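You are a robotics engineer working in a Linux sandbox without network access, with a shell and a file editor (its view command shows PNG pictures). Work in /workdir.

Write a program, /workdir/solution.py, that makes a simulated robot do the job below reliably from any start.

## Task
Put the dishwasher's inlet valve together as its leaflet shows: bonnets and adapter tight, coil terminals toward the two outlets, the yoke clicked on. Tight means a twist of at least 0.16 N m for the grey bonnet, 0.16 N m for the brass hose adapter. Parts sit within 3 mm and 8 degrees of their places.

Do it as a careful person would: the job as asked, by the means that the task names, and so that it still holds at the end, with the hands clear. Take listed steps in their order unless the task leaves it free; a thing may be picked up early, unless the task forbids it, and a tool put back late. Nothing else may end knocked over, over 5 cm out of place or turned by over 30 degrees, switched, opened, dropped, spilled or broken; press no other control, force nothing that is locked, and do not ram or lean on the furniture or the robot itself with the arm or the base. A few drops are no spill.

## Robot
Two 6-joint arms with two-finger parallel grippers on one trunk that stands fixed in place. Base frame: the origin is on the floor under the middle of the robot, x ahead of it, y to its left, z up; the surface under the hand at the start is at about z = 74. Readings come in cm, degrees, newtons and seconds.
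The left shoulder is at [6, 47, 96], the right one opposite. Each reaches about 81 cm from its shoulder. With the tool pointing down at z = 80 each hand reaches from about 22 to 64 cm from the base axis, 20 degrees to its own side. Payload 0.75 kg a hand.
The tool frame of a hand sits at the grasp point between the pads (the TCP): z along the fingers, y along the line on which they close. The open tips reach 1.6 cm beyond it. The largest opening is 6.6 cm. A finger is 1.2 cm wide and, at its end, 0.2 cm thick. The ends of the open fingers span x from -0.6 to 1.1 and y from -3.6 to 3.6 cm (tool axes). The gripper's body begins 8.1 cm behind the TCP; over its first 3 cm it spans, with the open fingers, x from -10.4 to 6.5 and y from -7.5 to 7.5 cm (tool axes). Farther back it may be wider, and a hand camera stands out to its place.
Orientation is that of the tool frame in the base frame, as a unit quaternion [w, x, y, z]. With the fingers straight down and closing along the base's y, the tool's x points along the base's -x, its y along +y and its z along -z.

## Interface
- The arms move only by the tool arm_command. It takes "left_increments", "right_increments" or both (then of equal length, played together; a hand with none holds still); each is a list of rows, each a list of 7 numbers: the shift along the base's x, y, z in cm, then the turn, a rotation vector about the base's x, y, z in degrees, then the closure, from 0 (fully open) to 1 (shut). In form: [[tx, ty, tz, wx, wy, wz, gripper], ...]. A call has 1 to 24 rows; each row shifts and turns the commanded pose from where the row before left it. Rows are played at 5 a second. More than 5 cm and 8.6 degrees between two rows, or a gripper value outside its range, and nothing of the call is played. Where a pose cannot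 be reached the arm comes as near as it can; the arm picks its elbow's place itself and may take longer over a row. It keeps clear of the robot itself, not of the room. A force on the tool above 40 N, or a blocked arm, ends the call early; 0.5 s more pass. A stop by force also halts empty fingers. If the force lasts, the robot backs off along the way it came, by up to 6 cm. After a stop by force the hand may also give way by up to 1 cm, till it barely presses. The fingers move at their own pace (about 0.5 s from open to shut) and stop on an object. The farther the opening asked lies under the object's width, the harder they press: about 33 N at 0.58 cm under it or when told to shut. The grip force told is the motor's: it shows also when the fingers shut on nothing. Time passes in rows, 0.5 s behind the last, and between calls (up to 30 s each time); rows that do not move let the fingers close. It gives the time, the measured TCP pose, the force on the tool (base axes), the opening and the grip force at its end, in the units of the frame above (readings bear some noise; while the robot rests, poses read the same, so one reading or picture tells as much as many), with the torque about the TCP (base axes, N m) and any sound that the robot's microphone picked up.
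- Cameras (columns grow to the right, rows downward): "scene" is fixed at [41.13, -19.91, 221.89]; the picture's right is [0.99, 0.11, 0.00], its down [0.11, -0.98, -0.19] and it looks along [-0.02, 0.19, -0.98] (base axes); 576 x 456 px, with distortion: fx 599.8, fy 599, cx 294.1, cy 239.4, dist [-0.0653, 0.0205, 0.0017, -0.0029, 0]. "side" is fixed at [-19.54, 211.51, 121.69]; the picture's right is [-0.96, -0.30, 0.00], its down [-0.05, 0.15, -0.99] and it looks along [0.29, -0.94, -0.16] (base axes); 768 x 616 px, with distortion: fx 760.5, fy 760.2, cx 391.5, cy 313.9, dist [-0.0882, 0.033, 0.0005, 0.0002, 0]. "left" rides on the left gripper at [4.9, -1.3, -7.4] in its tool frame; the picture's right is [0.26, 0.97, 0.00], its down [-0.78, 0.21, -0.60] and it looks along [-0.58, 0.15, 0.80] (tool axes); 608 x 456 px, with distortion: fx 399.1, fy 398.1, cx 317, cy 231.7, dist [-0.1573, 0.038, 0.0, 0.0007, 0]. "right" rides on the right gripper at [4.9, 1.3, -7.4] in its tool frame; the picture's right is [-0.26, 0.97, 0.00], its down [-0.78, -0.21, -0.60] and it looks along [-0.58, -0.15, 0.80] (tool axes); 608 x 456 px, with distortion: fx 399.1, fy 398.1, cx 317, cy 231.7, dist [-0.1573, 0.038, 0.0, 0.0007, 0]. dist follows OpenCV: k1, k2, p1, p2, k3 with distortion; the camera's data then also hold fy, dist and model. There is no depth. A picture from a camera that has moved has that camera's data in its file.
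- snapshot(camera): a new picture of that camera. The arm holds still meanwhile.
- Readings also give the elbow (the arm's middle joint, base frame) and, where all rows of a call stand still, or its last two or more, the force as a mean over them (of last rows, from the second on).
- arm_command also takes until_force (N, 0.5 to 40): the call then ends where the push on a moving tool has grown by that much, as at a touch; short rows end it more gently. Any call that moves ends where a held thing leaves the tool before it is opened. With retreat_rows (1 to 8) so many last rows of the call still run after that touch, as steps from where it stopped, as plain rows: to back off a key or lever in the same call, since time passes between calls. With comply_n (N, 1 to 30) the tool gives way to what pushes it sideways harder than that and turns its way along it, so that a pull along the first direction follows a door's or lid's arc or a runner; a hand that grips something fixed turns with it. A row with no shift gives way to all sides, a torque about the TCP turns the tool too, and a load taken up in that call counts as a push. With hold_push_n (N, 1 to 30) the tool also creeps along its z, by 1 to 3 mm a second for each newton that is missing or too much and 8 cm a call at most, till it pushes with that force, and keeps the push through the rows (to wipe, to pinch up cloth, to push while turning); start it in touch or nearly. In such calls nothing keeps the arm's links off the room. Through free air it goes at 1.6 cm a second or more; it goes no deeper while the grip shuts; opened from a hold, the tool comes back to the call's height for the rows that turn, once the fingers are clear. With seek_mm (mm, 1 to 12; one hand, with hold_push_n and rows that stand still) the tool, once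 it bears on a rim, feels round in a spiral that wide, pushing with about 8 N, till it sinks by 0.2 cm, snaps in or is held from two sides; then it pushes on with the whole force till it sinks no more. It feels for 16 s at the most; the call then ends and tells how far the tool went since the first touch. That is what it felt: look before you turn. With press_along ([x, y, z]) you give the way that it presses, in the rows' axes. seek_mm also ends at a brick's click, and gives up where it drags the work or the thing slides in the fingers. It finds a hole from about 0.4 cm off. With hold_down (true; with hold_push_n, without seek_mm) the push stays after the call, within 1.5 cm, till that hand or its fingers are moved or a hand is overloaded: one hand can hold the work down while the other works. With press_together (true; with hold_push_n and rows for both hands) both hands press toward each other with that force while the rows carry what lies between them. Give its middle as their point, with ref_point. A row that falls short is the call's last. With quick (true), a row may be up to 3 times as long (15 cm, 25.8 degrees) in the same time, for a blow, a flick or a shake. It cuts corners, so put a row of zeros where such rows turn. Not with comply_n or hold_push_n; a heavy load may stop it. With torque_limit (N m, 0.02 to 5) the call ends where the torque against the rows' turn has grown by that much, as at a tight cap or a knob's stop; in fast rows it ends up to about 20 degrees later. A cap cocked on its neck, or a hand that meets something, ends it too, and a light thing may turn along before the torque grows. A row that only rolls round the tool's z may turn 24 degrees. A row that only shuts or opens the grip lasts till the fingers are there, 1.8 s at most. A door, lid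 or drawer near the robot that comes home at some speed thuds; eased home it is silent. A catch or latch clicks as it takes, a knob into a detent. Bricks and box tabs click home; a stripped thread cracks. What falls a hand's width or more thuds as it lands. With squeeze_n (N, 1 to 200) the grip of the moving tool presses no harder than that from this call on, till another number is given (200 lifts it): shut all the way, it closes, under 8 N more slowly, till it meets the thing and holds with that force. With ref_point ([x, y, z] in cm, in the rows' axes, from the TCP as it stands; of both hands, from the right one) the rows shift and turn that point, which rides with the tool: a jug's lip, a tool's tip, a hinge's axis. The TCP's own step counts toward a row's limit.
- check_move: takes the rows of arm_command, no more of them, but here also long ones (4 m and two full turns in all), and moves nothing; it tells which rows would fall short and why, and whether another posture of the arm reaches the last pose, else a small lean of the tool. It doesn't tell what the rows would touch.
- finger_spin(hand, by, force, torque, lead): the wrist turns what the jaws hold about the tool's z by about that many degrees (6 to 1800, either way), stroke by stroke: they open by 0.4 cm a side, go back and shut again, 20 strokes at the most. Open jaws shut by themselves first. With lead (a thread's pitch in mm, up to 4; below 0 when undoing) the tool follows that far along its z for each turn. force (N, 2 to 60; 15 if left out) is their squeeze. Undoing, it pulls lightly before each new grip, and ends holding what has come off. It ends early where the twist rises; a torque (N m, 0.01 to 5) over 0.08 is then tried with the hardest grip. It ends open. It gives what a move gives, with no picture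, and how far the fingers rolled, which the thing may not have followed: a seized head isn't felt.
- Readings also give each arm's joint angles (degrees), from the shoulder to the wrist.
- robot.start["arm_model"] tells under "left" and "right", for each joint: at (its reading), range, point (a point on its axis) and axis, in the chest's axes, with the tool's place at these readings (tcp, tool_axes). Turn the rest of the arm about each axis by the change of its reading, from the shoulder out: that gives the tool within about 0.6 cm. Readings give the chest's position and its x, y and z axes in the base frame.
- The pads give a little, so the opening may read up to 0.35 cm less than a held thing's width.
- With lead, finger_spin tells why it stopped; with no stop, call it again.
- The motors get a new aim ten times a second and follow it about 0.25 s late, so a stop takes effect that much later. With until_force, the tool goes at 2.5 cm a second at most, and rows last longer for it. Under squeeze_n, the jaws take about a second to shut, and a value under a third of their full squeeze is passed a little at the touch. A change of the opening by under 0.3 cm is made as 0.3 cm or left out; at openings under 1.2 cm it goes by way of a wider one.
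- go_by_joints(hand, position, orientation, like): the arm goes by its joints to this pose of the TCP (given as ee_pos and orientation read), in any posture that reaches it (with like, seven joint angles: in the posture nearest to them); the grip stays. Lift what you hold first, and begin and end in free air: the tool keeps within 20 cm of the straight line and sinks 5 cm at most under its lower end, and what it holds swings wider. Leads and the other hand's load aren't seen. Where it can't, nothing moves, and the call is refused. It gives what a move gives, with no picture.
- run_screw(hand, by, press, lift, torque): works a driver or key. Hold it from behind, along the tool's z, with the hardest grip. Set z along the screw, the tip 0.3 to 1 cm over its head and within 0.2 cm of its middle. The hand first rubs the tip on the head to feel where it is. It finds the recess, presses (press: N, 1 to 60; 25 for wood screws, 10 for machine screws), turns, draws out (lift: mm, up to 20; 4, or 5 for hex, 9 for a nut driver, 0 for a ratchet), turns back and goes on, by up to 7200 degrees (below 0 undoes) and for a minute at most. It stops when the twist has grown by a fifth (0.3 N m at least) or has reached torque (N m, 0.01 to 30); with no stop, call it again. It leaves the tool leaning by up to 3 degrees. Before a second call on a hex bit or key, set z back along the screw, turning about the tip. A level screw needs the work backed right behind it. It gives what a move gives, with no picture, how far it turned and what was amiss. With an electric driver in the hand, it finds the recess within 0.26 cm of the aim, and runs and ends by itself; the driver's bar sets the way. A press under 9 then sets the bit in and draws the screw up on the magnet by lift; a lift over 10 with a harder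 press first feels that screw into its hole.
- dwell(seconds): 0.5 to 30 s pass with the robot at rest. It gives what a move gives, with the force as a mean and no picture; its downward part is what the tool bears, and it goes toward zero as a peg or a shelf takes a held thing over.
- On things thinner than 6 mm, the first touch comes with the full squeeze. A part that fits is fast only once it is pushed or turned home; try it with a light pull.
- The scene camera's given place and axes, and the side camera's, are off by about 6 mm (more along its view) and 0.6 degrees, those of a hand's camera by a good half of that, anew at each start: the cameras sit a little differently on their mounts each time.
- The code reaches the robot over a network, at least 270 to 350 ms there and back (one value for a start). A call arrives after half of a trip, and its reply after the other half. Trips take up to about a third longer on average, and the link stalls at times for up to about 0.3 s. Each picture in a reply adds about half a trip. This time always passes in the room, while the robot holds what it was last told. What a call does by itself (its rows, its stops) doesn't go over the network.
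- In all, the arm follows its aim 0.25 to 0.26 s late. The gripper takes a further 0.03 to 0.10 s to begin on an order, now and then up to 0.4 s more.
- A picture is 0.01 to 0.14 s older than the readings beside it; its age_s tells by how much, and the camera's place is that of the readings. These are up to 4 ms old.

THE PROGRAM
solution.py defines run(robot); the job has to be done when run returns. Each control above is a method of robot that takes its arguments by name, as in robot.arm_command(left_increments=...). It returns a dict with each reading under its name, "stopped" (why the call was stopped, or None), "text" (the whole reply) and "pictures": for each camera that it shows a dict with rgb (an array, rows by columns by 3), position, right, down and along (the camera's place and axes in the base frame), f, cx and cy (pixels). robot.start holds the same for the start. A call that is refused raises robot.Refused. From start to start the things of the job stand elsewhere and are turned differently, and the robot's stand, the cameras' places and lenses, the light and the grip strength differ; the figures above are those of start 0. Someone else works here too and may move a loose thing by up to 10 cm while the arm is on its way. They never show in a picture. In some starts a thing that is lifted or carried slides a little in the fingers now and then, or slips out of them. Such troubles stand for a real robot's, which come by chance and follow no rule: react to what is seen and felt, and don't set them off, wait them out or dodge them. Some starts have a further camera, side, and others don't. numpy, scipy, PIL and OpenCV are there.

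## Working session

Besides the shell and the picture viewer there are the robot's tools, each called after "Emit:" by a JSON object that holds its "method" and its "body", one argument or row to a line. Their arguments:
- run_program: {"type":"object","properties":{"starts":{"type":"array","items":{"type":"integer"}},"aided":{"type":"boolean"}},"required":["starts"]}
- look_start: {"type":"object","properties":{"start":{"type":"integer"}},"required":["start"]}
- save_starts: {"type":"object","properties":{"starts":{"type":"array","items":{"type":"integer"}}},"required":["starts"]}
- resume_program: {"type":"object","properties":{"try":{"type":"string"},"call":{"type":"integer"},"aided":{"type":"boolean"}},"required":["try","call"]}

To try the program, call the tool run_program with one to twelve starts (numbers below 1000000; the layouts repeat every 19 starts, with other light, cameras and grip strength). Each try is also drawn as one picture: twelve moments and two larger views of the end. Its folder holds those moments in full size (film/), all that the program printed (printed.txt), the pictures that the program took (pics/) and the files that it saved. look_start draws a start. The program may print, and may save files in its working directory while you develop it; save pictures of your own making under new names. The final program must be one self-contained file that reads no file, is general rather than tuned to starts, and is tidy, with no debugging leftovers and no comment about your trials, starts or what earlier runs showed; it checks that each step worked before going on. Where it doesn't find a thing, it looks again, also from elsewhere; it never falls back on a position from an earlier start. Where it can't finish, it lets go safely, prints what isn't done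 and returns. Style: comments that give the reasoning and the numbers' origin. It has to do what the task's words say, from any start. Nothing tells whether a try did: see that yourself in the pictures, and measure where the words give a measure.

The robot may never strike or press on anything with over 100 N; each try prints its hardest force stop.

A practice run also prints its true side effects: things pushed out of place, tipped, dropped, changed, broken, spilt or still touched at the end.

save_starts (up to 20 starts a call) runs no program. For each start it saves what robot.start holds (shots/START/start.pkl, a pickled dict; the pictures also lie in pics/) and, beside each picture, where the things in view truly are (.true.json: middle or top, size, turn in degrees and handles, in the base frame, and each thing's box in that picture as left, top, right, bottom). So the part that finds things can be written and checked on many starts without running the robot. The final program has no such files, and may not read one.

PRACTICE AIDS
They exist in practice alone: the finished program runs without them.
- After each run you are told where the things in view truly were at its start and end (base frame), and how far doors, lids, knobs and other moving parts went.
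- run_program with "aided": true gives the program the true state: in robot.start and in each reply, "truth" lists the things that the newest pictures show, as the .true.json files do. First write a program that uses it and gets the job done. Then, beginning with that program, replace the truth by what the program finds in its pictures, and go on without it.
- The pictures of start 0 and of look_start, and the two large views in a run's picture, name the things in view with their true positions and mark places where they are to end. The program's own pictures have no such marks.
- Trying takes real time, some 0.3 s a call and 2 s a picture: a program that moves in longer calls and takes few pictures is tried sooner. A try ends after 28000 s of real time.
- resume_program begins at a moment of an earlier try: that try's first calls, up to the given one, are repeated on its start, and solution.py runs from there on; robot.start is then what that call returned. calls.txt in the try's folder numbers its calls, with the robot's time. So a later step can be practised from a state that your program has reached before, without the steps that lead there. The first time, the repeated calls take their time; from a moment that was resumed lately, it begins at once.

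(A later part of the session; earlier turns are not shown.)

```bash
cd /workdir; cat src/b_vision.py src/c_belief.py
```

```text
# ----------------------------------------------------------------------------
# Edge models, and how they are matched to a picture
# ----------------------------------------------------------------------------
class Shape:
    """Sampled edges of a thing, with the solids that hide them."""

    SKIN = 0.03  # solids are shrunk by this much, so that they don't hide their own edges

    def __init__(self, spacing=0.25):
        self.spacing = spacing
        self.creases = []  # point, tangent, weight
        self.walls = []    # point on the axis, axis, radius, slope, weight
        self.tubes = []    # foot, axis, length, bore radius, outer radius
        self.blocks = []   # rows of (outward normal, offset)
        self.hulls = []    # points that span each solid

    def _count(self, length, least):
        return max(least, int(length / self.spacing + 0.5))

    def ring(self, radius, z, at=np.eye(4), weight=1.0):
        count = self._count(2 * np.pi * radius, 12)
        for a in np.arange(count) * 360 / count:
            out = toward(a)
            self.creases.append(np.r_[apply(at, radius * out + z * Z), at[:3, :3] @ np.cross(Z, out), weight])

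    def line(self, a, b, at=np.eye(4), weight=1.0):
        a, b = apply(at, [a, b])
        count = self._count(norm(b - a) / 1.5, 2)
        for s in (np.arange(count) + 0.5) / count:
            self.creases.append(np.r_[a + s * (b - a), unit(b - a), weight])

    def wall(self, r0, z0, r1, z1, at=np.eye(4), weight=1.0):
        """A cone or cylinder, of which the two outlines are seen."""
        count = self._count(z1 - z0, 2)
        for s in (np.arange(count) + 0.5) / count:
            self.walls.append(np.r_[apply(at, (z0 + s * (z1 - z0)) * Z), at[:3, 2],
                                    r0 + s * (r1 - r0), (r1 - r0) / (z1 - z0), weight])

    def tube(self, bore, radius, z0, z1, at=np.eye(4)):
        self.tubes.append(np.r_[apply(at, (z0 + self.SKIN) * Z), at[:3, 2], z1 - z0 - 2 * self.SKIN,
                                bore + self.SKIN if bore else 0.0, radius - self.SKIN])
        self.hulls.append(apply(at, [radius * toward(a) + z * Z for a in range(0, 360, 30) for z in (z0, z1)]))

    def lathe(self, profile, bore=0.0, at=np.eye(4)):
        """A turned solid from rows of (radius, z, weight of the rim there), with a bore right through."""
        for radius, z, weight in profile:
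            if weight:
                self.ring(radius, z, at, weight)
        for (r0, z0, _), (r1, z1, _) in zip(profile, profile[1:]):
            if z1 - z0 > 0.25 and r0 == r1:
                self.wall(r0, z0, r1, z1, at)
            if z1 - z0 > 2 * self.SKIN:
                self.tube(bore, min(r0, r1), z0, z1, at)

    def block(self, low, high):
        self.frustum(*((low[0], high[0], low[1], high[1], z) for z in (low[2], high[2])))

    def frustum(self, near, far):
        """A solid between two level rectangles, each given as (x0, x1, y0, y1, z)."""
        corners = np.array([[(r[i], r[j], r[4]) for i, j in ((0, 2), (1, 2), (1, 3), (0, 3))] for r in (near, far)])
        faces = [*corners[:, :3], *([corners[0, i - 1], corners[0, i], corners[1, i]] for i in range(4))]
        rows = []
        for a, b, c in faces:
            normal = unit(np.cross(b - a, c - a))
            normal *= np.sign(normal @ (a - corners.mean((0, 1))))
            rows.append(np.r_[normal, normal @ a - self.SKIN])
        self.blocks.append(np.array(rows))
        # Points all over it, since the corners of a large one may lie outside a picture.
        grid = np.linspace(corners[0], corners[1], 9)
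        grid = np.linspace(grid[:, :2], grid[:, :1:-1], 9)
        self.hulls.append(np.linspace(grid[:, :, 0], grid[:, :, 1], 5).reshape(-1, 3))

    def frame(self, low, high, z, at=np.eye(4), weight=1.0, corner=0.0):
        """The four sides of a level rectangle."""
        for y in (low[1], high[1]):
            self.line((low[0] + corner, y, z), (high[0] - corner, y, z), at, weight)
        for x in (low[0], high[0]):
            self.line((x, low[1] + corner, z), (x, high[1] - corner, z), at, weight)

    def box(self, low, high, weight=1.0, corner=0.0, foot=True):
        """A box; a rounded edge is drawn where its bulge lies, 0.3 radii inside the sharp one."""
        low, high = np.add(low, 0.3 * corner), np.subtract(high, 0.3 * corner)
        self.block(low, high)
        for z in (low[2], high[2])[0 if foot else 1:]:
            self.frame(low, high, z, weight=weight, corner=corner)
        for x in (low[0], high[0]):
            for y in (low[1], high[1]):
                self.line((x, y, low[2] + corner), (x, y, high[2] - corner), weight=weight)

    def done(self):
        self.creases = np.reshape(self.creases, (-1, 7))
        self.walls = np.reshape(self.walls, (-1, 9))
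        self.tubes = np.reshape(self.tubes, (-1, 9))
        self.blocks = np.reshape(self.blocks, (-1, 6, 4))
        return self

    def edges(self, eye):
        """Points, tangents and weights of all edges, for an eye given in the shape's frame."""
        centre, axis, (radius, slope, weight) = self.walls[:, :3], self.walls[:, 3:6], self.walls[:, 6:].T
        height = np.sum((eye - centre) * axis, 1)
        out = eye - centre - height[:, None] * axis
        distance = np.linalg.norm(out, axis=1) + 1e-9
        out /= distance[:, None]
        cos = (radius + slope * height) / distance
        sin = np.sqrt(np.clip(1 - cos ** 2, 0, 1))
        rows = [self.creases]
        for side in (-1, 1):
            spoke = cos[:, None] * out + side * sin[:, None] * np.cross(axis, out)
            rows.append(np.c_[centre + radius[:, None] * spoke, axis + slope[:, None] * spoke, weight * (sin > 0)])
        rows = np.concatenate(rows)
        return rows[:, :3], rows[:, 3:6], rows[:, 6]

    def distance(self, points):
        """How far each point is from the solids (below 0: within one)."""
        result = np.full(len(points), np.inf)
        if len(self.tubes):
            axis, (length, bore, radius) = self.tubes[:, 3:6], self.tubes[:, 6:].T
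            out = points[:, None] - self.tubes[:, :3]
            z = np.sum(out * axis, 2)
            r = np.sqrt(np.maximum(np.sum(out * out, 2) - z * z, 0))
            gaps = np.stack([np.maximum(r - radius, np.where(bore > 0, bore - r, -np.inf)),
                             np.maximum(-z, z - length)], -1)
            result = self._beyond(gaps)
        if len(self.blocks):
            gaps = np.einsum("pk,bfk->pbf", points, self.blocks[..., :3]) - self.blocks[..., 3]
            result = np.minimum(result, self._beyond(gaps))
        return result - self.SKIN

    @staticmethod
    def _beyond(gaps):
        return (np.linalg.norm(gaps.clip(min=0), axis=2) + gaps.max(2).clip(max=0)).min(1)

    def hides(self, eye, points):
        """Which of the points lie behind or within one of the solids."""
        rays = points - eye
        hidden = np.zeros(len(points), bool)
        if len(self.tubes):
            axis, (length, bore, radius) = self.tubes[:, 3:6], self.tubes[:, 6:].T
            start = eye - self.tubes[:, :3]
            z0, dz = np.sum(start * axis, 1), rays @ axis.T + 1e-9
            a = np.sum(rays ** 2, 1)[:, None] - dz ** 2 + 1e-9
            b = (rays @ start.T - z0 * dz) / a
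            c = b * b - (np.sum(start ** 2, 1) - z0 ** 2) / a
            outer, inner = (np.sqrt(np.maximum(c + r ** 2 / a, 0)) for r in (radius, bore))
            enter = np.maximum(np.maximum(np.minimum(-z0 / dz, (length - z0) / dz), -b - outer), 0)
            leave = np.minimum(np.minimum(np.maximum(-z0 / dz, (length - z0) / dz), outer - b), 1)
            hidden |= np.any((leave > enter + 1e-6) & ((enter < -b - inner) | (leave > inner - b)), 1)
        if len(self.blocks):
            normals = self.blocks[..., :3]
            speed = (rays @ normals.reshape(-1, 3).T).reshape(len(points), len(normals), 6) + 1e-9
            cut = (self.blocks[..., 3] - normals @ eye) / speed
            hidden |= np.any(np.where(speed > 0, cut, 1).min(2).clip(max=1)
                             > np.where(speed < 0, cut, 0).max(2).clip(min=0), 1)
        return hidden


def direction_bins(normals):
    """Which of a picture's eight edge maps each normal belongs to."""
    return np.round(np.arctan2(normals[..., 1], normals[..., 0]) * 8 / np.pi).astype(int) % 8


class Picture:
    """A camera picture with its lens."""

    def __init__(self, data):
        self.rgb = np.ascontiguousarray(data["rgb"])
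        self.height, self.width = self.rgb.shape[:2]
        self.focal = np.array([data["f"], data.get("fy", data["f"])])
        self.centre = np.array([data["cx"], data["cy"]])
        self.dist = np.array(data.get("dist", np.zeros(5)), float)
        self.given = pose(data["position"], Rotation.from_matrix(
            np.c_[data["right"], data["down"], data["along"]]).as_matrix())

    @functools.lru_cache(maxsize=5)  # many pictures are kept, but few are worked on at a time
    def gradients(self):
        """Gradients to the right and downward in three planes, as multiples of the picture's grain."""
        # Brightness and two colour differences; shadows leave no edge in the latter, so they count more.
        mix = np.array([[0.33, 0.34, 0.33], [0.8, -0.8, 0.0], [0.4, 0.4, -0.8]], np.float32)
        planes = cv2.GaussianBlur(cv2.transform(self.rgb.astype(np.float32), mix), (0, 0), 0.7)
        planes[..., 1:] = cv2.GaussianBlur(planes[..., 1:], (0, 0), 0.7)
        du, dv = (cv2.Scharr(planes, -1, k, 1 - k, scale=1 / 32) for k in (1, 0))
        # Most of a picture is plain, so the median gradient measures the grain.
        grain = float(np.median(np.linalg.norm(du[::3, ::3], axis=2))) + 0.15
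        return du / grain, dv / grain

    def project(self, points):
        """Pixels of points given in the camera's frame."""
        points = np.asarray(points, float)
        xy = np.clip(points[..., :2] / np.maximum(points[..., 2:], 0.1), -1.5, 1.5)
        x, y = xy[..., 0], xy[..., 1]
        k1, k2, p1, p2, k3 = self.dist
        r2 = x * x + y * y
        scale = 1 + r2 * (k1 + r2 * (k2 + r2 * k3))
        return self.centre + self.focal * np.stack([x * scale + 2 * p1 * x * y + p2 * (r2 + 2 * x * x),
                                                    y * scale + 2 * p2 * x * y + p1 * (r2 + 2 * y * y)], -1)

    def rays(self, pixels):
        pixels = np.asarray(pixels, float)
        rays = np.concatenate([(pixels - self.centre) / self.focal, np.ones(pixels.shape[:-1] + (1,))], -1)
        for _ in range(10):
            rays[..., :2] += (pixels - self.project(rays)) / self.focal
        return rays

    def inside(self, pixels, margin=3):
        return np.all((pixels > margin) & (pixels < (self.width - 1 - margin, self.height - 1 - margin)), -1)

    @staticmethod
    def sample(image, pixels):
        return cv2.remap(image, pixels.astype(np.float32), None, cv2.INTER_LINEAR, borderMode=cv2.BORDER_REPLICATE)

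    def strength(self, pixels, normals):
        """How strong an edge with the given normal is at each pixel (one row of pixels to a normal)."""
        along = normals[:, None, ::-1] * (1, -1)
        du, dv = (sum(self.sample(g, pixels + k * along) for k in (-1.2, 0, 1.2)) / 3 for g in self.gradients())
        nu, nv = normals[:, None, :1], normals[:, None, 1:]
        across, askew = np.sum((du * nu + dv * nv) ** 2, 2), np.sum((du * nv - dv * nu) ** 2, 2)
        return np.sqrt(np.maximum(across - 2 * askew, 0))

    def nearest_edges(self, pixels, normals, reach):
        """For each pixel the offset along its normal to the likeliest edge, and that edge's quality (0 to 1)."""
        pitch = 0.5 if reach < 5 else 1.0
        offsets = np.arange(-reach - pitch, reach + 1.5 * pitch, pitch)
        s = self.strength(pixels[:, None] + offsets[:, None] * normals[:, None], normals)
        before, here, after = s[:, :-2], s[:, 1:-1], s[:, 2:]
        merit = ((here > before) & (here >= after)) * np.sqrt(np.clip(here - 2, 0, 30))
        merit *= np.exp(-(offsets[1:-1] / reach) ** 2)
        rows, best = np.arange(len(s)), merit.argmax(1)
        before, here, after = before[rows, best], here[rows, best], after[rows, best]
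        fine = (after - before) / np.maximum(4 * here - 2 * before - 2 * after, 1e-6)
        return offsets[best + 1] + pitch * fine.clip(-1, 1), (merit[rows, best] > 0) * np.clip((here - 2) / 4, 0, 1)

    @functools.lru_cache(maxsize=8)
    def edge_maps(self):
        """For each of eight normal directions, how near to a clear edge of that direction each pixel is (0 to 255)."""
        du, dv = self.gradients()
        uu, uv, vv = (np.sum(a * b, 2) for a, b in ((du, du), (du, dv), (dv, dv)))
        maps = []
        for angle in np.arange(8) * 22.5:
            c, s, _ = toward(angle)
            across = np.float32(c * c) * uu + np.float32(2 * c * s) * uv + np.float32(s * s) * vv
            level = np.sqrt(np.maximum(across - 5 * (uu + vv - across), 0))
            level = cv2.dilate(np.clip(level / 4 - 0.5, 0, 1), np.ones((3, 3)))
            maps.append((255 * cv2.GaussianBlur(level, (0, 0), 1.0)).astype(np.uint8))
        return np.array(maps)

    def any_edge(self):
        return self.edge_maps().max(0)

    def best_shifts(self, pixels, normals, weights, reach, stride=1):
        """The mean match of an outline for each shift of up to `reach` strides (rows, columns).

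        With longer strides, the edges are thickened to suit.
        """
        pixels, span = np.round(pixels).astype(int), 2 * reach * stride + 1
        low, size = pixels.min(0), np.ptp(pixels, axis=0) + span
        crop = np.c_[np.eye(2), reach * stride - low]
        pen = np.ones((2 * stride - 1,) * 2)
        maps = [cv2.dilate(cv2.warpAffine(edges, crop, tuple(size), flags=cv2.INTER_NEAREST), pen)
                for edges in self.edge_maps()]
        total = np.zeros((2 * reach + 1,) * 2, np.float32)
        for (u, v), k, weight in zip(pixels - low, direction_bins(normals), weights):
            total += np.float32(weight) * maps[k][v:v + span:stride, u:u + span:stride]
        return total / (255 * weights.sum())

    def painted(self, colour):
        """Which pixels have a colour, given as ranges of hue, saturation and brightness (that of the table is 1)."""
        hsv = cv2.cvtColor(cv2.blur(self.rgb, (3, 3)).astype(np.float32), cv2.COLOR_RGB2HSV)
        hsv[..., 0] = (hsv[..., 0] + 30) % 360 - 30
        hsv[..., 2] /= np.median(hsv[:self.height // 2:4, ::4, 2])
        return cv2.inRange(hsv, *np.transpose(colour).astype(float)) > 0

    def outline(self, shape, place, others=()):
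        """The visible edge points of a shape at `place` in the camera's frame.

        `others` lists (shape, place) of what may stand in front. Returns the points' indices, the points
        in the shape's frame, their pixels, their normals in the picture and their weights.
        """
        eye = inv(place)[:3, 3]
        points, tangents, weights = shape.edges(eye)
        seen = apply(place, points)
        pixels = self.project(seen)
        keep = np.flatnonzero(self.inside(pixels) & (seen[:, 2] > 1) & (weights > 0))
        for other, other_place in [(shape, place), *others]:
            if len(keep):
                back = inv(other_place)
                keep = keep[~other.hides(back[:3, 3], apply(back, seen[keep]))]
        along = self.project(seen[keep] + 0.01 * tangents[keep] @ place[:3, :3].T) - pixels[keep]
        normals = along[:, ::-1] * (1, -1) / (np.linalg.norm(along, axis=1, keepdims=True) + 1e-9)
        return keep, points[keep], pixels[keep], normals, weights[keep]

    def slopes(self, place, points, normals):
        """Pixels moved along the normals for each cm and degree that the shape moves in its own frame."""
        seen = apply(place, points)
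        base = self.project(seen)
        by_shift = np.stack([np.sum((self.project(seen + 0.01 * axis) - base) * normals, 1) * 100
                             for axis in place[:3, :3].T], 1)
        return np.c_[by_shift, np.radians(np.cross(points, by_shift))]


def robust(residuals, scale):
    """Tukey's weights."""
    return np.clip(1 - (residuals / scale) ** 2, 0, 1) ** 2


def rough_match(picture, shape, place, cov, others):
    """The likeliest change of a place that is too vague for the nearest edges to be the right ones.

    The outline is slid about as a whole, for a few values of what else changes it most (as a rule its turn).
    """
    _, points, _, normals, _ = picture.outline(shape, place, others)
    middle = np.tile(points.mean(0), (2, 1))
    gain, slopes = picture.slopes(place, middle, np.eye(2)), picture.slopes(place, points, normals)
    scatter = gain @ cov @ gain.T + np.eye(2)
    by_shift = cov @ gain.T @ inv(scatter)
    remaining = cov - by_shift @ gain @ cov
    root = np.linalg.cholesky(remaining + 1e-8 * np.eye(6))
    _, sizes, modes = np.linalg.svd(slopes @ root, full_matrices=False)
    mode, count = root @ modes[0], min(int(1.2 * sizes[0] / np.sqrt(len(points))), 20)
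    reach = int(min(3 * np.sqrt(scatter.diagonal().max()) + 2, 90))
    shifts = np.stack(np.meshgrid(*[np.arange(-reach, reach + 1)] * 2), -1)
    unlikely = np.sum(shifts @ inv(scatter) * shifts, 2)
    best = (-np.inf, np.zeros(6), np.zeros(2))
    for sigmas in np.arange(-count, count + 1) * 2.5 / (count + 0.5):
        _, _, pixels, normals, weights = picture.outline(shape, place @ step(sigmas * mode), others)
        if len(pixels) < 8:
            continue
        merit = picture.best_shifts(pixels, normals, weights, reach) - 0.006 * (unlikely + sigmas ** 2)
        if merit.max() > best[0]:
            best = (merit.max(), sigmas * mode, shifts.reshape(-1, 2)[merit.argmax()])
    _, change, moved = best
    aim = picture.project(apply(place @ step(change), middle[0])) + moved
    for _ in range(3):
        change = change + by_shift @ (aim - picture.project(apply(place @ step(change), middle[0])))
    return change


def reading_noise(place):
    """Covariance that the unsteadiness of a camera's read pose (0.15 mm, 0.04 degrees) gives to a place seen."""
    carry = adjoint(inv(place))
    return carry @ np.diag(np.square([0.015] * 3 + [0.04] * 3)) @ carry.T


# place: in the camera's frame. support: the share of the visible outline that lies on edges.
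# in_view: the visible share of the outline. points: how many of its points that is.
Match = collections.namedtuple("Match", "place information support in_view points")


def match(picture, shape, place, cov, others=()):
    """Fits a shape to a picture, from a first guess of its place in the camera's frame with covariance `cov`."""
    eye = inv(place)[:3, 3]
    points, _, weights = shape.edges(eye)
    free = min(weights[~shape.hides(eye, points)].sum(), 150)  # of a large thing, a part is as good as all
    _, points, pixels, normals, weights = picture.outline(shape, place, others)
    if len(points) < 8:
        return Match(place, np.zeros((6, 6)), 0.0, 0.0, 0.0)
    slopes = picture.slopes(place, points, normals)
    doubt = np.sqrt(np.sum(slopes @ cov * slopes, 1))
    change = rough_match(picture, shape, place, cov, others) if doubt.max() > 2 else np.zeros(6)
    for reach in [r for r in (8, 6, 4.5, 3.5) if r < doubt.max()] + [2.5, 2, 2]:
        here = place @ step(change)
        _, points, pixels, normals, weights = picture.outline(shape, here, others)
        if len(points) < 8:
            return Match(place, np.zeros((6, 6)), 0.0, 0.0, 0.0)
        offsets, quality = picture.nearest_edges(pixels, normals, reach)
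        slopes = picture.slopes(here, points, normals)
        wanted = offsets + slopes @ change
        for scale in (1.5, 1.0, 0.7, 0.6):
            # An edge is good to a third of the reach, or 0.7 pixels in the last rounds.
            trust = weights * quality * robust(wanted - slopes @ change, scale * reach) / (reach / 3) ** 2
            information = slopes.T @ (slopes * trust[:, None])
            change = cov @ np.linalg.solve(np.eye(6) + information @ cov, slopes.T @ (trust * wanted))
    support = np.sum(weights * quality * robust(wanted - slopes @ change, 2.0)) / weights.sum()
    # Errors of the model and of shading are shared by neighbouring points: count them as 20 at the most.
    information *= min(1.0, 20 / max(support * weights.sum(), 1))
    information = np.linalg.solve(np.eye(6) + information @ reading_noise(place), information)
    return Match(place @ step(change), information, support, weights.sum() / max(free, 1e-6), weights.sum())


# ----------------------------------------------------------------------------
# One Kalman filter holds the errors of both arms and the poses of all things.
# Each picture thus calibrates the arm while it places the things in view.
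# ----------------------------------------------------------------------------
class Belief:
    def __init__(self):
        self.links = []
        self.cov = np.zeros((0, 0))

    def add(self, link, sigma):
        """Makes room for a link's six unknowns and returns their place in the state."""
        self.links.append(link)
        self.cov = np.pad(self.cov, (0, 6))
        self.cov[-6:, -6:] = np.diag(np.square(sigma))
        return slice(len(self.cov) - 6, len(self.cov))

    def relation(self, link, reference):
        """A link's pose in the reference's frame (None: the base frame), and its slopes by the state."""
        place, slopes = link.chain()
        if reference is not None:
            origin, origin_slopes = reference.chain()
            place = inv(origin) @ place
            slopes = slopes - adjoint(inv(place)) @ origin_slopes
        return place, slopes

    def spread(self, link, reference):
        slopes = self.relation(link, reference)[1]
        return slopes @ self.cov @ slopes.T

    def surprise(self, link, reference, measured, information):
        """By how many standard deviations a measured pose differs from the expected one."""
        place, slopes = self.relation(link, reference)
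        error = six(inv(place) @ measured)
        weight = np.linalg.solve(np.eye(6) + information @ slopes @ self.cov @ slopes.T, information)
        return float(np.sqrt(abs(error @ weight @ error)))

    def update(self, link, reference, measured, information):
        place, slopes = self.relation(link, reference)
        cross = self.cov @ slopes.T
        gain = cross @ np.linalg.solve(np.eye(6) + information @ slopes @ cross, information)
        change = gain @ six(inv(place) @ measured)
        self.cov -= gain @ cross.T
        self.cov = (self.cov + self.cov.T) / 2
        for each in self.links:
            each.correct(change[each.index])


class Link:
    """An uncertain pose, fixed to a parent link or (None) to the base frame."""

    def __init__(self, belief, parent, local, sigma):
        self.belief, self.parent, self.local = belief, parent, local
        self.index = belief.add(self, sigma)

    def correct(self, change):
        self.local = self.local @ step(change)

    def parent_chain(self):
        return self.parent.chain() if self.parent else (np.eye(4), np.zeros((6, len(self.belief.cov))))

    def chain(self):
        """The pose in the base frame, and how it moves in its own axes with each number of the state."""
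        origin, slopes = self.parent_chain()
        slopes = adjoint(inv(self.local)) @ slopes
        slopes[:, self.index] += np.eye(6)
        return origin @ self.local, slopes

    @property
    def pose(self):
        return self.parent.pose @ self.local if self.parent else self.local

    def attach(self, parent):
        """Hands the link over to another parent without moving it."""
        self.local, slopes = self.belief.relation(self, parent)
        self.parent = parent
        cov = self.belief.cov
        cov[self.index] = slopes @ cov
        cov[:, self.index] = cov @ slopes.T

    @property
    def pivot(self):
        """The point in the parent's frame about which the link is apt to turn."""
        return self.local[:3, 3]

    def in_own_axes(self, sigma, pivot=None):
        """The covariance of errors that are given along the parent's axes, about a pivot."""
        axes = adjoint(inv(self.local) @ pose(self.pivot if pivot is None else pivot))
        return axes @ np.diag(np.square(sigma)) @ axes.T

    def loosen(self, sigma, pivot=None):
        self.belief.cov[self.index, self.index] += self.in_own_axes(sigma, pivot)

    def reset(self, parent, local, sigma):
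        self.parent, self.local = parent, local
        self.belief.cov[self.index] = self.belief.cov[:, self.index] = 0
        self.loosen(sigma)
```

```bash
cd /workdir; cat rec.py lab.py lg.py rp.py; ls runs | tail -30
```

```text
"""reads a traced run's rec.pkl"""
from lab import *
import glob
def load(run):
    out=[]
    with open(f'/workdir/runs/{run}/rec.pkl','rb') as f:
        try:
            while True: out.append(pickle.load(f))
        except EOFError: pass
    return out
def replies(run): return {x[1]:x for x in load(run) if x[0]=='reply'}
def state(run,n):
    s=[x for x in load(run) if x[0]=='state' and x[1]<=n][-1]; return s[1],pickle.loads(s[2])
import rp
def shot_of(bench,f):
    d=rp.data(f); name='left' if 'left' in f.split('/')[-1] else 'right'; arm=bench.arms[name]; s=Shot.__new__(Shot); s.arm=arm; s.picture=Picture(d)
    s.joints=joint_angles(arm.shoulder,s.picture.given@inv(step(MOUNTS[name]))); s.width=6.6; return s
def survey_of(run):
    """the first job state and the survey's pictures up to the calibration"""
    L=load(run); job=pickle.loads(next(x for x in L if x[0]=='state')[2])
    n=int(next(l for l in open(f'/workdir/runs/{run}/log.txt') if 'calibrated' in l).split('[')[1].split(']')[0])
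    F=rp.files(run); return job,[shot_of(job.bench,F[c]) for c in F if c<=n]
"""dev harness: recording robot wrapper and tracing (truth is only logged)"""
import pickle,sys,time,traceback,builtins
from work import *
import work
np.set_printoptions(precision=2,suppress=True,linewidth=190)
from shapes_dev import place_of
G=dict(R=None,bench=None)
class Rec:
    def __init__(s,robot): s.r=robot; s.start=robot.start; s.truth=robot.start.get('truth'); s.Refused=robot.Refused; s.n=0; s.t=0; s.pics=0; G['R']=s
    def __getattr__(s,name):
        if name.startswith('_'): raise AttributeError(name)
        def f(**k):
            try: r=getattr(s.r,name)(**k)
            except s.Refused as e:
                log('   refused',name,str(e)[:200]); record(('refused',s.n,name,k,str(e))); raise
            s.n+=1; s.t=r.get('t',s.t)
            record(('reply',s.n,name,k,{**r,'pictures':{c:{a:b for a,b in p.items() if a!='rgb'} for c,p in r.get('pictures',{}).items()}}))
            if r.get('truth'): s.truth=r['truth']
            extra=[l for l in r['text'].split('\n') if l and not l.startswith(('left_','right_','chest','t:','stop')) and 'joints allow' not in l]
            if name=='snapshot': s.pics+=1
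            elif r.get('stopped') or extra: log(f'   <{s.n}>',(r.get('stopped') or '')[:110],*extra)
            return r
        return f
    def __getstate__(s): return dict(n=s.n,truth=s.truth,t=s.t,pics=s.pics)
    def __setstate__(s,d): s.__dict__.update(d)
def record(x):
    with open('rec.pkl','ab') as f: pickle.dump(x,f)
def log(*a,**k):
    with open('log.txt','a') as f: builtins.print(*a,file=f,**k)
KINDS={'inlet valve body':BODY,'green flow restrictor':RESTRICTOR,'yellow strainer':STRAINER,'brass hose adapter':ADAPTER,'red diaphragm':DIAPHRAGM,'steel plunger':PLUNGER,'grey bonnet':BONNET,'blue coil':BLUE_COIL,'orange coil':ORANGE_COIL,'black yoke':YOKE,'plunger block':BLOCK}
def kind_named(n): return next(k for k in vars(work).values() if isinstance(k,Kind) and k.name==n)
Kind.__reduce__=lambda k:(kind_named,(k.name,))
def truth(t):
    L=[x for x in G['R'].truth or [] if KINDS.get(x['name']) is t.kind]
    return min(L,key=lambda x:norm(x['centre']-t.middle)) if L else None
def err(t):
    x=truth(t)
    if not x: return ''
    e=(apply(t.pose,inv(place_of(x))[:3,:3]@(x['centre']-place_of(x)[:3,3]))-x['centre'])*10
    return f"err{e.round(1)} tilt {angle_between(t.pose[:3,2],Z):.0f}/{x['tilt']}"
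def rel(t):
    x=truth(t); y=truth(G['bench'].body)
    return x and y and f"true {apply(inv(place_of(y)),x['centre'])} t{x['tilt']} y{wrap(x['yaw']-y['yaw']):.0f} body{y['centre'][:2]} {y['yaw']}"
def N(): return f"[{G['R'].n}]"
def wrapm(cls,name,after=None,before=None):
    f=getattr(cls,name)
    def g(s,*a,**k):
        if before: before(s,*a,**k)
        r=f(s,*a,**k)
        if after: after(s,r,*a,**k)
        return r
    setattr(cls,name,g)
def trace():
    def m(s,r,shot,t,slack): s.lastm=getattr(s,'lastm',[])+[f's{r.support:.2f}v{r.in_view:.2f}']
    wrapm(Bench,'measure',m); wrapm(Bench,'__init__',lambda s,*a:G.update(bench=s))
    f=Bench.check
    def check(s,shot,t):
        p0=t.middle; s.lastm=[]; r=f(s,shot,t)
        log(f'  {N()} {t.kind.name}',r,*s.lastm,'d',((t.middle-p0)*10).round(1),err(t))
        if r is False or (len(s.lastm)>1 and r and norm(t.middle-p0)>.3): keep(shot,t,'miss' if r is False else 'jump')
        return r
    Bench.check=check
    wrapm(Arm,'aim',lambda s,r,T,tol:log(f'  {N()} aimed',(-s.miss(T)*10).round(1)))
    wrapm(Hands,'descend',lambda s,r,arm,goal,gate,*a,**k:log(f'  {N()} down {gate:.1f}',(-arm.miss(goal())*10).round(1),'F',arm.force,rel(arm.held) if arm.held else ''))
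    wrapm(Arm,'bear_down',None,lambda s,d:log(f'  {N()} bear {d:.2f} F',s.force))
    wrapm(Hands,'grip',lambda s,r,arm,t,g,w,sq:log(f' {N()} gripped {t.kind.name} {arm.name} tilt {angle_between(arm.pose[:3,2],-Z):.0f} pitch {angle_between(g[:3,2],-Z):.0f} w {arm.width}/{w} at',arm.pose[:3,3],'q',arm.joints.round()),
          lambda s,arm,t,g,w,sq:log(f' {N()} to grip {t.kind.name} {arm.name} at',t.middle,f'tilt {angle_between((t.pose@g)[:3,2],-Z):.0f} pitch {angle_between(g[:3,2],-Z):.0f}'))
    f2=Arm.play
    def play(s,rows,**k):
        q=s.joints[5]; r=f2(s,rows,**k)
        if 'hold_push_n' in k or 'until_force' in k: log(f'  {N()} roll {s.joints[5]-q:.0f} {"STOP" if r else ""} z {s.pose[2,3]:.2f} F',s.force,'T %.2f'%(s.torque@-s.pose[:3,2]),'w',s.width,[(x['centre'],x['yaw']) for x in s.robot.truth or [] if 'body' in x['name'] or norm(x['centre']-s.pose[:3,3])<2.8 and ('bonnet' in x['name'] or 'adapter' in x['name'] or 'yoke' in x['name'])])
        return r
    Arm.play=play
    wrapm(Hands,'set_down',lambda s,r,arm:log(f' {N()} set down',arm.pose[:3,3]),lambda s,arm:log(f' {N()} to set down'))
    wrapm(Hands,'insert',lambda s,r,arm,seat,spin:log(f' {N()} inserted',(inv(s.body.pose)@arm.held.pose)[:3,3],rel(arm.held)),lambda s,arm,seat,spin:log(f' {N()} to insert'))
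    wrapm(Hands,'slide_body',lambda s,r,arm,h,g,w,pl:log(f' {N()} slid body',s.body.pose[:3,3],'wanted',pl[:3,3],'yaw off %.0f'%rotvec(s.body.pose@inv(pl))[2]))
    wrapm(Job,'finish',lambda s,r,seat:log(f'== {N()} t={G["R"].t:.0f} done {seat.kind.name}',seat.part.local[:3,3],rel(seat.part)))
    wrapm(Job,'relocate',lambda s,r,t,seat:log(f' {N()} relocated {t.kind.name} lost={t.lost}',t.middle,err(t)),lambda s,t,seat:log(f' {N()} to relocate {t.kind.name}',t.middle))
    wrapm(Finder,'find',lambda s,r,t,shots,*a:(r or len(shots)>1) and log(f' {N()} find {t.kind.name}',r,t.middle,err(t)))
    wrapm(Finder,'calibrate',lambda s,r,b:log(f' {N()} calibrated',b.middle,err(b),*(a.tool.offsets.round(1) for a in s.bench.arms.values())))
    wrapm(Finder,'search_valve',lambda s,r,t,seat:log(f' {N()} VALVE search {t.kind.name}',r,G.get('rating'),apply(t.local,t.kind.middle) if r else '',err(t) if r else '',rel(t)),lambda s,t,seat:record(('valve',G['R'].n,pickle.dumps((s,t,seat)))))
    f3=work.likeliest
    def lk(g,S):
        r=f3(g,S); G['rating']=round(float(r[0]),2); return r
    work.likeliest=lk
    wrapm(Job,'advance',None,lambda s,seat:record(('state',G['R'].n,pickle.dumps(s))))
    wrapm(Arm,'shut',lambda s,r,sq:log(f'  {N()} shut',s.width))
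    def pr(*a):
        log('!!',N(),*a); builtins.print(N(),*a)
    work.print=pr
def keep(shot,t,tag):
    """saves a picture with the believed outline"""
    im=shot.picture.rgb[:,:,::-1].copy(); b=G['bench']
    _,_,uv,_,_=shot.picture.outline(t.shape,inv(shot.camera)@t.pose,shot.in_front(b.solids(t)))
    for u in uv: cv2.circle(im,tuple(np.round(u).astype(int).tolist()),1,(255,0,255),-1)
    cv2.imwrite(f'{tag}_{G["R"].n}_{t.kind.name.replace(" ","_")}.png',im)
def inject(robot,count):
    """lets parts slip over the valve"""
    rng=np.random.default_rng(int(abs(robot.start['left_ee_pos'][0]*1e4+robot.start['right_ee_pos'][1]*100)))
    w=np.array([1,1,2,.7,.7,.7,.7,2,2,2,2,2.5]); chosen=set(rng.choice(12,count,False,w/w.sum()).tolist()); A={}
    steps=leaflet_steps()
    def before(s,arm,seat,spin):
        k=next(i for i,x in enumerate(steps) if x.kind is seat.kind and x.at==seat.at)
        A.clear()
        if k in chosen: chosen.discard(k); A.update(left=1 if rng.random()<.6 else int(rng.integers(2,4)),at=apply(s.body.pose,(*seat.at,0)))
    wrapm(Hands,'insert',lambda *a:A.clear(),before)
    f=Arm.send
    def send(s,commands):
        if A and s.held:
            A['left']-=1
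            if A['left']==0:
                d=np.array([norm((apply(s.tool.frames(q)[-1]@s.held.local,s.held.kind.middle)-A['at'])[:2]) for q in commands]); A.clear()
                near=np.flatnonzero(d<7); near=near[:max(1,len(near)-2)]; k=int(rng.choice(near)) if len(near) else len(d)-1
                f(s,list(commands[:k+1]))
                for c in (max(0,1-(s.width+.5)/6.6),)*2+(1,): s.robot.arm_command(**{s.name+'_increments':[[0]*6+[float(c)]]})
                log('!!',N(),'INJECTED',s.held.kind.name,'d %.1f'%d[k],'height %.1f'%(s.held.middle[2]-74))
                s.play([np.zeros(6)]); return f(s,list(commands[k:]))
        return f(s,commands)
    Arm.send=send
def faulty(robot): inject(robot,4); main(robot)
def main(robot):
    cv2.setNumThreads(1); trace(); R=Rec(robot); record(('start',0,{k:v for k,v in robot.start.items() if k!='pictures'})); t0=time.process_time()
    try: work.run(R)
    except Exception: log(traceback.format_exc()); builtins.print(traceback.format_exc()[-900:])
    builtins.print('calls',R.n,'pics',R.pics,'t',R.t,'cpu %.0f'%(time.process_time()-t0),'MB',__import__('resource').getrusage(0).ru_maxrss//1024)
"""python3 lg.py RUN first last: the log between two calls"""
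import sys,re
n=0
for l in open(f'/workdir/runs/{sys.argv[1]}/log.txt'):
    m=re.search(r'[\[<](\d+)[\]>]',l)
    if m: n=int(m[1])
    if int(sys.argv[2])<=n<=int(sys.argv[3]) and not (len(sys.argv)>4 and 'valve body True' in l): print(re.sub(r' +',' ',l.rstrip())[:170])
"""pictures of a run by call number"""
import glob,json,sys,cv2,numpy as np
from mont import mont
def files(run):
    calls=[int(l.split()[0]) for l in open(f'/workdir/runs/{run}/calls.txt') if 'snapshot' in l]
    F=sorted((f for f in glob.glob(f'/workdir/runs/{run}/pics/*.png') if not f.split('/')[-1].startswith('000')),key=lambda f:int(f.split('/')[-1].split('_')[0]))
    return dict(zip(calls,F))
def data(f):
    d=json.load(open(f[:-4]+'.json')); d['rgb']=cv2.imread(f)[:,:,::-1]; return d
if __name__=='__main__':
    F=files(sys.argv[1]); ims=[]
    for c in sys.argv[4:]:
        im=cv2.imread(F[int(c)]); cv2.putText(im,c,(3,20),0,.7,(0,255,255),2); ims.append(im)
    mont(ims,'/workdir/v/a.png',int(sys.argv[2]),float(sys.argv[3]))
044_start42
044_start43
045_start44
045_start45
045_start46
045_start47
045_start48
045_start49
045_start50
045_start51
045_start52
045_start53
045_start54
045_start55
046_start46
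047_start46
048_start46
049_start46
050_start44
050_start45
050_start46
050_start48
050_start56
050_start57
050_start58
050_start59
050_start60
050_start61
050_start62
050_start63
```

```bash
cd /workdir; cat src/f_arm.py; nproc; free -g
```

```text
SHOULDERS = {"left": (6.0, 47.0, 96.0), "right": (6.0, -47.0, 96.0)}
# The hand cameras as the robot reports them in the tool frame (shift, rotation vector).
MOUNTS = {"left": (4.87, -1.28, -7.38, -31.17, -23.98, 72.45), "right": (4.86, 1.28, -7.32, -25.69, -33.34, 100.85)}
WIDEST = 6.6
TIP = 1.69                           # the fingertips' z in the tool frame
PAD = np.array([0.33, 0, TIP - 0.4])  # where they hold a part
# Friction keeps each moving joint PLAY degrees behind its command, and gravity adds SAG.
PLAY, SAG = np.array([0.3, 0.9, 0.35, 0.12, 0.15, 0.2]), np.array([0, 0.7, 0.5, 0, -0.2, 0])
STROKE = 3.0  # well over the 1.8 cm within which friction holds the hand at its height


class Trouble(Exception):
    """A step didn't go as planned; the job looks around and plans anew."""


class NoWay(Trouble):
    """A hand can't get to a pose; nothing has moved."""


class Touch(Trouble):
    """A hand, or what it holds, rests on something where there should be free air."""


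def finger_section(side, width, depth):
    """A finger's cross-section (x0, x1, y0, y1, z) at a depth behind its tip; it tapers toward the tip."""
    return (-0.12 - 0.36 * depth, 0.86 + 0.2 * depth,
            side * (width / 2 + 0.012 + 0.1 * depth), side * (width / 2 + 0.23 + 0.425 * depth), TIP - depth)


@functools.lru_cache(maxsize=200)
def finger_shape(width):
    shape = Shape()
    for side in (-1, 1):
        near, far = finger_section(side, width, 0), finger_section(side, width, 9)
        shape.frustum(near, far)
        shape.line((0.05, near[2], TIP), (0.65, near[2], TIP), weight=4)
        for corner, depth in (((1, 3, 4), 2.2), ((0, 2, 4), 3.5)):
            shape.line(np.take(finger_section(side, width, 0.15), corner),
                       np.take(finger_section(side, width, depth), corner))
    return shape.done()


def box_points(low, high):
    grid = np.stack(np.meshgrid(*(np.linspace(a, b, int((b - a) / 1.7) + 2) for a, b in zip(low, high))), -1)
    grid = grid.reshape(-1, 3)
    return grid[np.sum((grid == low) | (grid == high), 1) + (grid[:, 2] == high[2]) > 1]


# The finger rail, the two camera mounts and the wrist, as the other hand's camera shows them, with 4 mm to spare.
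HAND_BOXES = (((-3.0, -7.9, -12.5), (3.0, 7.9, -7.7)), ((3.0, -2.9, -9.5), (6.9, 2.9, -6.7)),
              ((-10.8, -3.5, -15), (-3.0, 3.5, -9.9)), ((-3.5, -3.5, -23), (3.5, 3.5, -17)))
HAND_POINTS = np.concatenate([box_points(low, high) for low, high in HAND_BOXES])


@functools.lru_cache(maxsize=200)
def hand_points(width):
    """Points all over the hand, to keep it clear of things."""
    points = []
    for side in (-1, 1):
        for depth in (0, 0.4, 0.8, 1.3, 1.9, 2.6, 3.5, 4.6, 6, 7.5, 9):
            x0, x1, y0, y1, z = finger_section(side, width, depth)
            points += [(x, y, z) for x in np.linspace(x0, x1, 3 + (depth > 2)) for y in (y0, (y0 + y1) / 2, y1)]
    return np.r_[points, HAND_POINTS]


class Arm:
    """Moves one arm. All poses given to it are true ones; the filter's model turns them into readings."""

    def __init__(self, robot, name, belief):
        self.robot, self.name = robot, name
        self.shoulder = np.array(SHOULDERS[name])
        self.tool = Tool(belief, self.shoulder)
        self.camera = Link(belief, self.tool, step(MOUNTS[name]), (0.4, 0.4, 0.4, 0.4, 0.4, 0.4))
        self.read(robot.start)
        self.command = None  # the commanded pose as joint angles, if it is known
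        self.bias = -SAG     # command less reading, apart from the friction
        self.closure = 0.0
        self.held, self.held_width = None, 0.0
        self.sounds = ""  # what was heard during its moves

    @property
    def joints(self):
        return self.tool.joints

    @property
    def pose(self):
        return self.tool.pose

    def read(self, reply):
        w, x, y, z = reply[self.name + "_orientation"]
        tool = pose(reply[self.name + "_ee_pos"], Rotation.from_quat([x, y, z, w]).as_matrix())
        self.tool.joints = joint_angles(self.shoulder, tool)
        self.width = reply[self.name + "_gripper_width"]
        self.force = np.array(reply[self.name + "_force"])
        self.torque = np.array(reply[self.name + "_wrist_torque"])
        self.reply = reply

    def snapshot(self):
        picture = Picture(self.robot.snapshot(camera=self.name)["pictures"][self.name])
        # The camera's place is a later reading than the last move's, and the arm creeps in between.
        self.tool.joints = joint_angles(self.shoulder, picture.given @ inv(step(MOUNTS[self.name])))
        return picture

    def play(self, rows, **options):
        """Plays rows of shifts and turns. Returns why it was stopped, or None."""
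        rows = [[*map(float, row), self.closure] for row in rows]
        for first in range(0, len(rows), 24):
            self.read(self.robot.arm_command(**{self.name + "_increments": rows[first:first + 24]}, **options))
            self.sounds += "".join(line for line in self.reply["text"].splitlines() if line.startswith("heard"))
            stop = self.reply["stopped"] or ("out of reach" if "out of reach" in self.reply["text"] else None)
            if self.reply["stopped"]:
                self.command = self.joints.copy()
            if stop != self.reply["stopped"] or "hold_push_n" in options:
                self.command = None
            if self.held and self.closure == 1 and self.width < self.held_width - 0.45:
                part, self.held = self.held, None
                part.attach(None)
                part.lost = True
                raise Trouble(f"the {part.kind.name} slipped out of the fingers")
            if stop:
                return stop
        return None

    def send(self, commands):
        """Plays commanded joint angles, one row each, through free air or into a light touch."""
        tools = [joint_frames(self.shoulder, joints)[-1] for joints in [self.command, *commands]]
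        rows = []
        for a, b in zip(tools, tools[1:]):
            move = np.r_[b[:3, 3] - a[:3, 3], rotvec(b @ inv(a))]
            parts = int(max(norm(move[:3]) / 4.9, norm(move[3:]) / 8.5)) + 1
            rows += [move / parts] * parts
        self.command = commands[-1]
        if stop := self.play(rows):
            raise Trouble(f"the {self.name} arm was stopped ({stop})")

    def go_by_joints(self, joints):
        """A move that also makes the commanded pose known, which the rows only ever change."""
        tool = joint_frames(self.shoulder, joints)[-1]
        x, y, z, w = Rotation.from_matrix(tool[:3, :3]).as_quat().tolist()
        self.read(self.robot.go_by_joints(hand=self.name, position=tool[:3, 3].tolist(), orientation=[w, x, y, z]))
        self.command = joints

    def anchor(self):
        """Commands the arm to where it stands, if a push or a row that fell short has left the command unknown."""
        if self.command is None:
            self.bias, self.command = -SAG, self.joints.copy()
            with contextlib.suppress(self.robot.Refused):
                self.go_by_joints(self.joints + self.bias)

    def follow(self, path):
        """Follows a path of joint readings, leading each joint by its friction."""
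        self.anchor()
        lead, last, commands = self.command - self.joints, self.joints, []
        for joints in path:
            share = np.clip(np.abs(joints - last) / 0.1, 0, 1)
            lead = lead + share * (self.bias + PLAY * np.sign(joints - last) - lead)
            commands.append(joints + lead)
            last = joints
        moved = np.abs(path[-1] - [self.joints, *path][-min(4, len(path) + 1)]) > 0.4
        self.send(commands + commands[-1:] * 2)
        self.bias = self.bias + 0.5 * moved * (path[-1] - self.joints)

    def paced(self, corners, pace):
        """Rows along straight joint-space legs, at most `pace` cm or twice as many degrees apart, eased at the ends."""
        dense = np.array([corners[0], *(q for a, b in zip(corners, corners[1:]) for q in np.linspace(a, b, 13)[1:])])
        tools = [joint_frames(self.shoulder, joints)[-1] for joints in dense]
        moves = [six(inv(a) @ b) for a, b in zip(tools, tools[1:])]
        length = np.cumsum([0, *(max(norm(m[:3]), norm(m[3:]) / 2) + 1e-6 for m in moves)])
        count = int(length[-1] / pace) + 1
        strides = np.r_[0.4, np.ones(count), 0.5, 0.2] if count > 2 else np.ones(count)
        marks = np.cumsum(strides) / strides.sum() * length[-1]
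        return np.stack([np.interp(marks, length, column) for column in dense.T], 1)

    def slide(self, goal, pace=1.0):
        """Moves along a straight line."""
        start = self.pose
        move, spin = goal[:3, 3] - start[:3, 3], rotvec(goal @ inv(start))
        count = int(max(norm(move) / pace, norm(spin) / (5 * pace))) + 1
        tools = [pose(start[:3, 3] + s * move, rot(s * spin) @ start[:3, :3]) for s in np.arange(1, count + 1) / count]
        self.follow(np.clip(self.tool.joints_for(np.array(tools)), JOINT_LOW - 6, JOINT_HIGH + 3))

    def lift(self, height):
        self.slide(shift(z=height) @ self.pose, 0.8)

    def stroke(self, depth=0.0, change=0.0, sway=False):
        """Rises and comes straight down again, to `depth` under the commanded pose with a `change` of its joints.

        The waist has no part in a plumb stroke, so friction holds it; `sway` shakes it loose at the top.
        """
        self.anchor()
        end = joint_frames(self.shoulder, self.command + change)[-1]
        swing_by = [-1.1, -1.1, -0.5, 0.0, 0.2, 0.2] if sway else [0.0]
        heights = [STROKE] * len(swing_by) + [*np.arange(0.2 - depth, STROKE - 0.1, 0.4)[::-1], *[-depth] * 3]
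        commands = joint_angles(self.shoulder, np.array([shift(z=height) @ end for height in heights]))
        rise = np.linspace(self.command, commands[0], 4)[1:]
        commands[:len(swing_by), 0] += swing_by
        self.send([*rise, *commands])

    def bear_down(self, depth):
        """Goes on down by so much, or pushes with 1.2 N a millimetre on what it meets; then takes the push off."""
        end = joint_frames(self.shoulder, self.command)[-1]
        heights = depth * np.array([-0.4, -0.8, -1, -1, -1, -0.5, 0])
        self.send(list(joint_angles(self.shoulder, np.array([shift(z=height) @ end for height in heights]))))

    def miss(self, goal):
        """How far the lower end of what the hand holds, or else the TCP, is from where a pose would have it."""
        point = self.held.local[:3, 3] if self.held else np.zeros(3)
        return apply(goal, point) - apply(self.pose, point)

    def aim(self, goal, tolerance):
        """Rehearses a stroke until it ends on a pose.

        Friction makes single nudges jump by millimetres, but the same stroke ends within 0.5 mm each time.
        """
        for attempt in range(5):
            miss, askew = self.miss(goal), norm(rotvec(goal @ inv(self.pose)))
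            if attempt and norm(miss[:2]) < tolerance and abs(miss[2]) < 0.15 and askew < 1:
                return
            if norm(miss) > 2 * STROKE or askew > 15:
                raise Trouble(f"the {self.name} hand is too far off to take aim")
            # From afar the stroke first stops short; close by, part of the miss is chance and is left alone.
            target = shift(z=0.3 * (norm(miss) > 1)) @ (goal if askew > 0.7 else pose(miss) @ self.pose)
            change = (self.tool.joints_for(target) - self.joints) * (1.0 if norm(miss) > 0.25 else 0.6)
            aside = abs(np.radians(change[0])) * norm((goal[:3, 3] - self.shoulder)[:2])
            self.stroke(change=change, sway=aside > 0.7 * tolerance)
            if self.force[2] > 14:  # in free air, friction reads as 9 N at the most
                raise Touch(f"the {self.name} hand met something as it took aim")

    def open(self, width):
        self.closure = float(np.clip(1 - width / WIDEST, 0, 1))
        self.play([np.zeros(6)])

    def shut(self, squeeze):
        self.closure = 1.0
        self.play([np.zeros(6)] * 2, squeeze_n=squeeze)
        self.held_width = self.width
2
               total        used        free      shared  buff/cache   available
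Mem:               3           0           3           0           0           3
Swap:              0           0           0
```

```bash
cd /workdir; python3 lg.py 050_start60 840 900 x | tail -50
```

```text
 [841] down 4.8 [-0.2 1.4 -0.1] F [ 1.1 -0.8 2. ]
 [842] shut 1.76
 [842] gripped bonnet left tilt 0 pitch 0 w 1.76/1.91 at [41.68 10.46 80.43] q [ -45. 41. 77. -2. 62. -158.]
 [843] roll 72 z 80.34 F [-2.8 3.3 16.6] T 0.07 w 1.76 [([39.2, 8.2, 76.5], 73.0), ([41.3, 10.7, 79.6], -56.0)]
 [844] roll 8 z 80.33 F [ 1.9 -1.1 14.7] T 0.14 w 1.76 [([39.2, 8.2, 76.5], 73.0), ([41.3, 10.7, 79.6], -64.0)]
 [845] roll 7 z 80.33 F [-0.8 0.7 14.6] T 0.16 w 1.76 [([39.2, 8.2, 76.5], 73.0), ([41.3, 10.7, 79.6], -72.0)]
 [846] roll 8 z 80.32 F [ 1.5 -1.5 15.5] T 0.21 w 1.76 [([39.2, 8.2, 76.5], 73.0), ([41.3, 10.7, 79.6], -80.0)]
 [847] roll 8 z 80.31 F [ 1.2 -1.6 16. ] T 0.22 w 1.76 [([39.2, 8.2, 76.5], 73.0), ([41.3, 10.7, 79.6], -88.0)]
 [848] roll 7 z 80.31 F [ 0.2 -1.3 15.5] T 0.43 w 1.76 [([39.2, 8.2, 76.5], 73.0), ([41.3, 10.7, 79.6], -95.0)]
 <849> left hand out of reach, approached as far as the arm can: row 1 (row 1: the arm can't take that pose from this posture; short by 0.0 cm and 3.0 degrees)
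 [852] bonnet True s0.76v1.16 d [ 0.2 -0.1 -0.5] err[ 4. -3.7 -0.3] tilt 0/0
== [852] t=2544 done bonnet [3.02 0.01 2.55] true [2.98 0.02 5.6 ] t0 y-169 body[39.2, 8.6] 74.0
 [852] to grip blue coil left at [ 40.89 -10.45 75.5 ] tilt 30 pitch 30
 [856] blue coil True s0.77v0.98 d [-0.1 -0. 0.1] err[ 4.7 -3.4 0.1] tilt 0/0
 [861] aimed [-0.5 -0.6 0.6]
 [862] blue coil True s0.75v1.02 d [-0. 0. 0.] err[ 4.7 -3.4 0.1] tilt 0/0
 [863] down 2.4 [-1.1 0.6 -0.4] F [-0.2 -1.1 2.2]
 [864] shut 3.53
 [864] gripped blue coil left tilt 31 pitch 30 w 3.53/3.62 at [39.72 -9.32 76.88] q [-61. 57. 59. 11. 35. 157.]
 [866] blue coil True s0.72v1.03 d [-0.3 0.4 0. ] err[ 4.2 -2.7 -0.3] tilt 1/0
 [866] to insert
 [868] blue coil True s0.69v1.03 d [-0.2 0. 0. ] err[ 4.1 -3.3 1.1] tilt 1/1
 [873] aimed [-0.8 1.1 0.1]
 [874] blue coil True s0.67v1.03 d [-0.3 0.2 -2.2] err[ 3.6 -3.7 1.7] tilt 2/1
 [876] aimed [-0.4 -0. 0. ]
 [877] blue coil True s0.68v1.05 d [ 0.1 0.1 -0. ] err[ 3.4 -3.7 1.8] tilt 1/3
 [879] down 4.4 [12.1 -3.8 19.1] F [ 2.9 0. 14.1] true [-2.81 -1.84 8.1 ] t52 y2 body[38.6, 8.7] 71.0
 [879] inserted [-3.02 -1.26 6.66] true [-2.81 -1.84 8.1 ] t52 y2 body[38.6, 8.7] 71.0
 <880> left hand out of reach, approached as far as the arm can: row 1 (row 1: the arm can't take that pose from this posture; short by 0.0 cm and 3.0 degrees)
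 [883] blue coil True s0.44v1.05 s0.33v1.00 d [ 0.9 0.4 -1.2] err[-233.4 -15.8 44.6] tilt 1/180
== [883] t=2640 done blue coil [-2.94 -0.01 4.51] true [ 5.9 -22.85 1.5 ] t180 y103 body[38.6, 8.8] 71.0
 [883] to grip orange coil right at [ 35.95 -19.64 75.5 ] tilt 0 pitch 0
 [888] orange coil True s0.86v1.11 d [-0.6 -0.1 0.3] err[ 3.9 -3.7 0.3] tilt 1/0
 [890] aimed [-0.5 -0.8 0.1]
 [891] orange coil True s0.80v1.01 d [ 0. -0. 0.2] err[ 3.9 -3.7 0.5] tilt 1/0
 [892] down 2.4 [-0.1 -0.4 0.6] F [-0.2 -0.2 2.4]
 [893] shut 3.53
 [893] gripped orange coil right tilt 1 pitch 0 w 3.53/3.62 at [ 35.98 -20.17 77.27] q [ 43. 30. 106. -2. 46. -51.]
 [895] orange coil True s0.78v1.00 d [-0.1 0.1 -0.2] err[ 4.4 -3.4 0.3] tilt 1/0
 [895] to set down
 [897] orange coil True s0.78v1.00 d [-0.3 -0.2 -4. ] err[ 3.6 -3.8 0.1] tilt 3/4
 [900] aimed [-0.7 0.6 -0.6]
```

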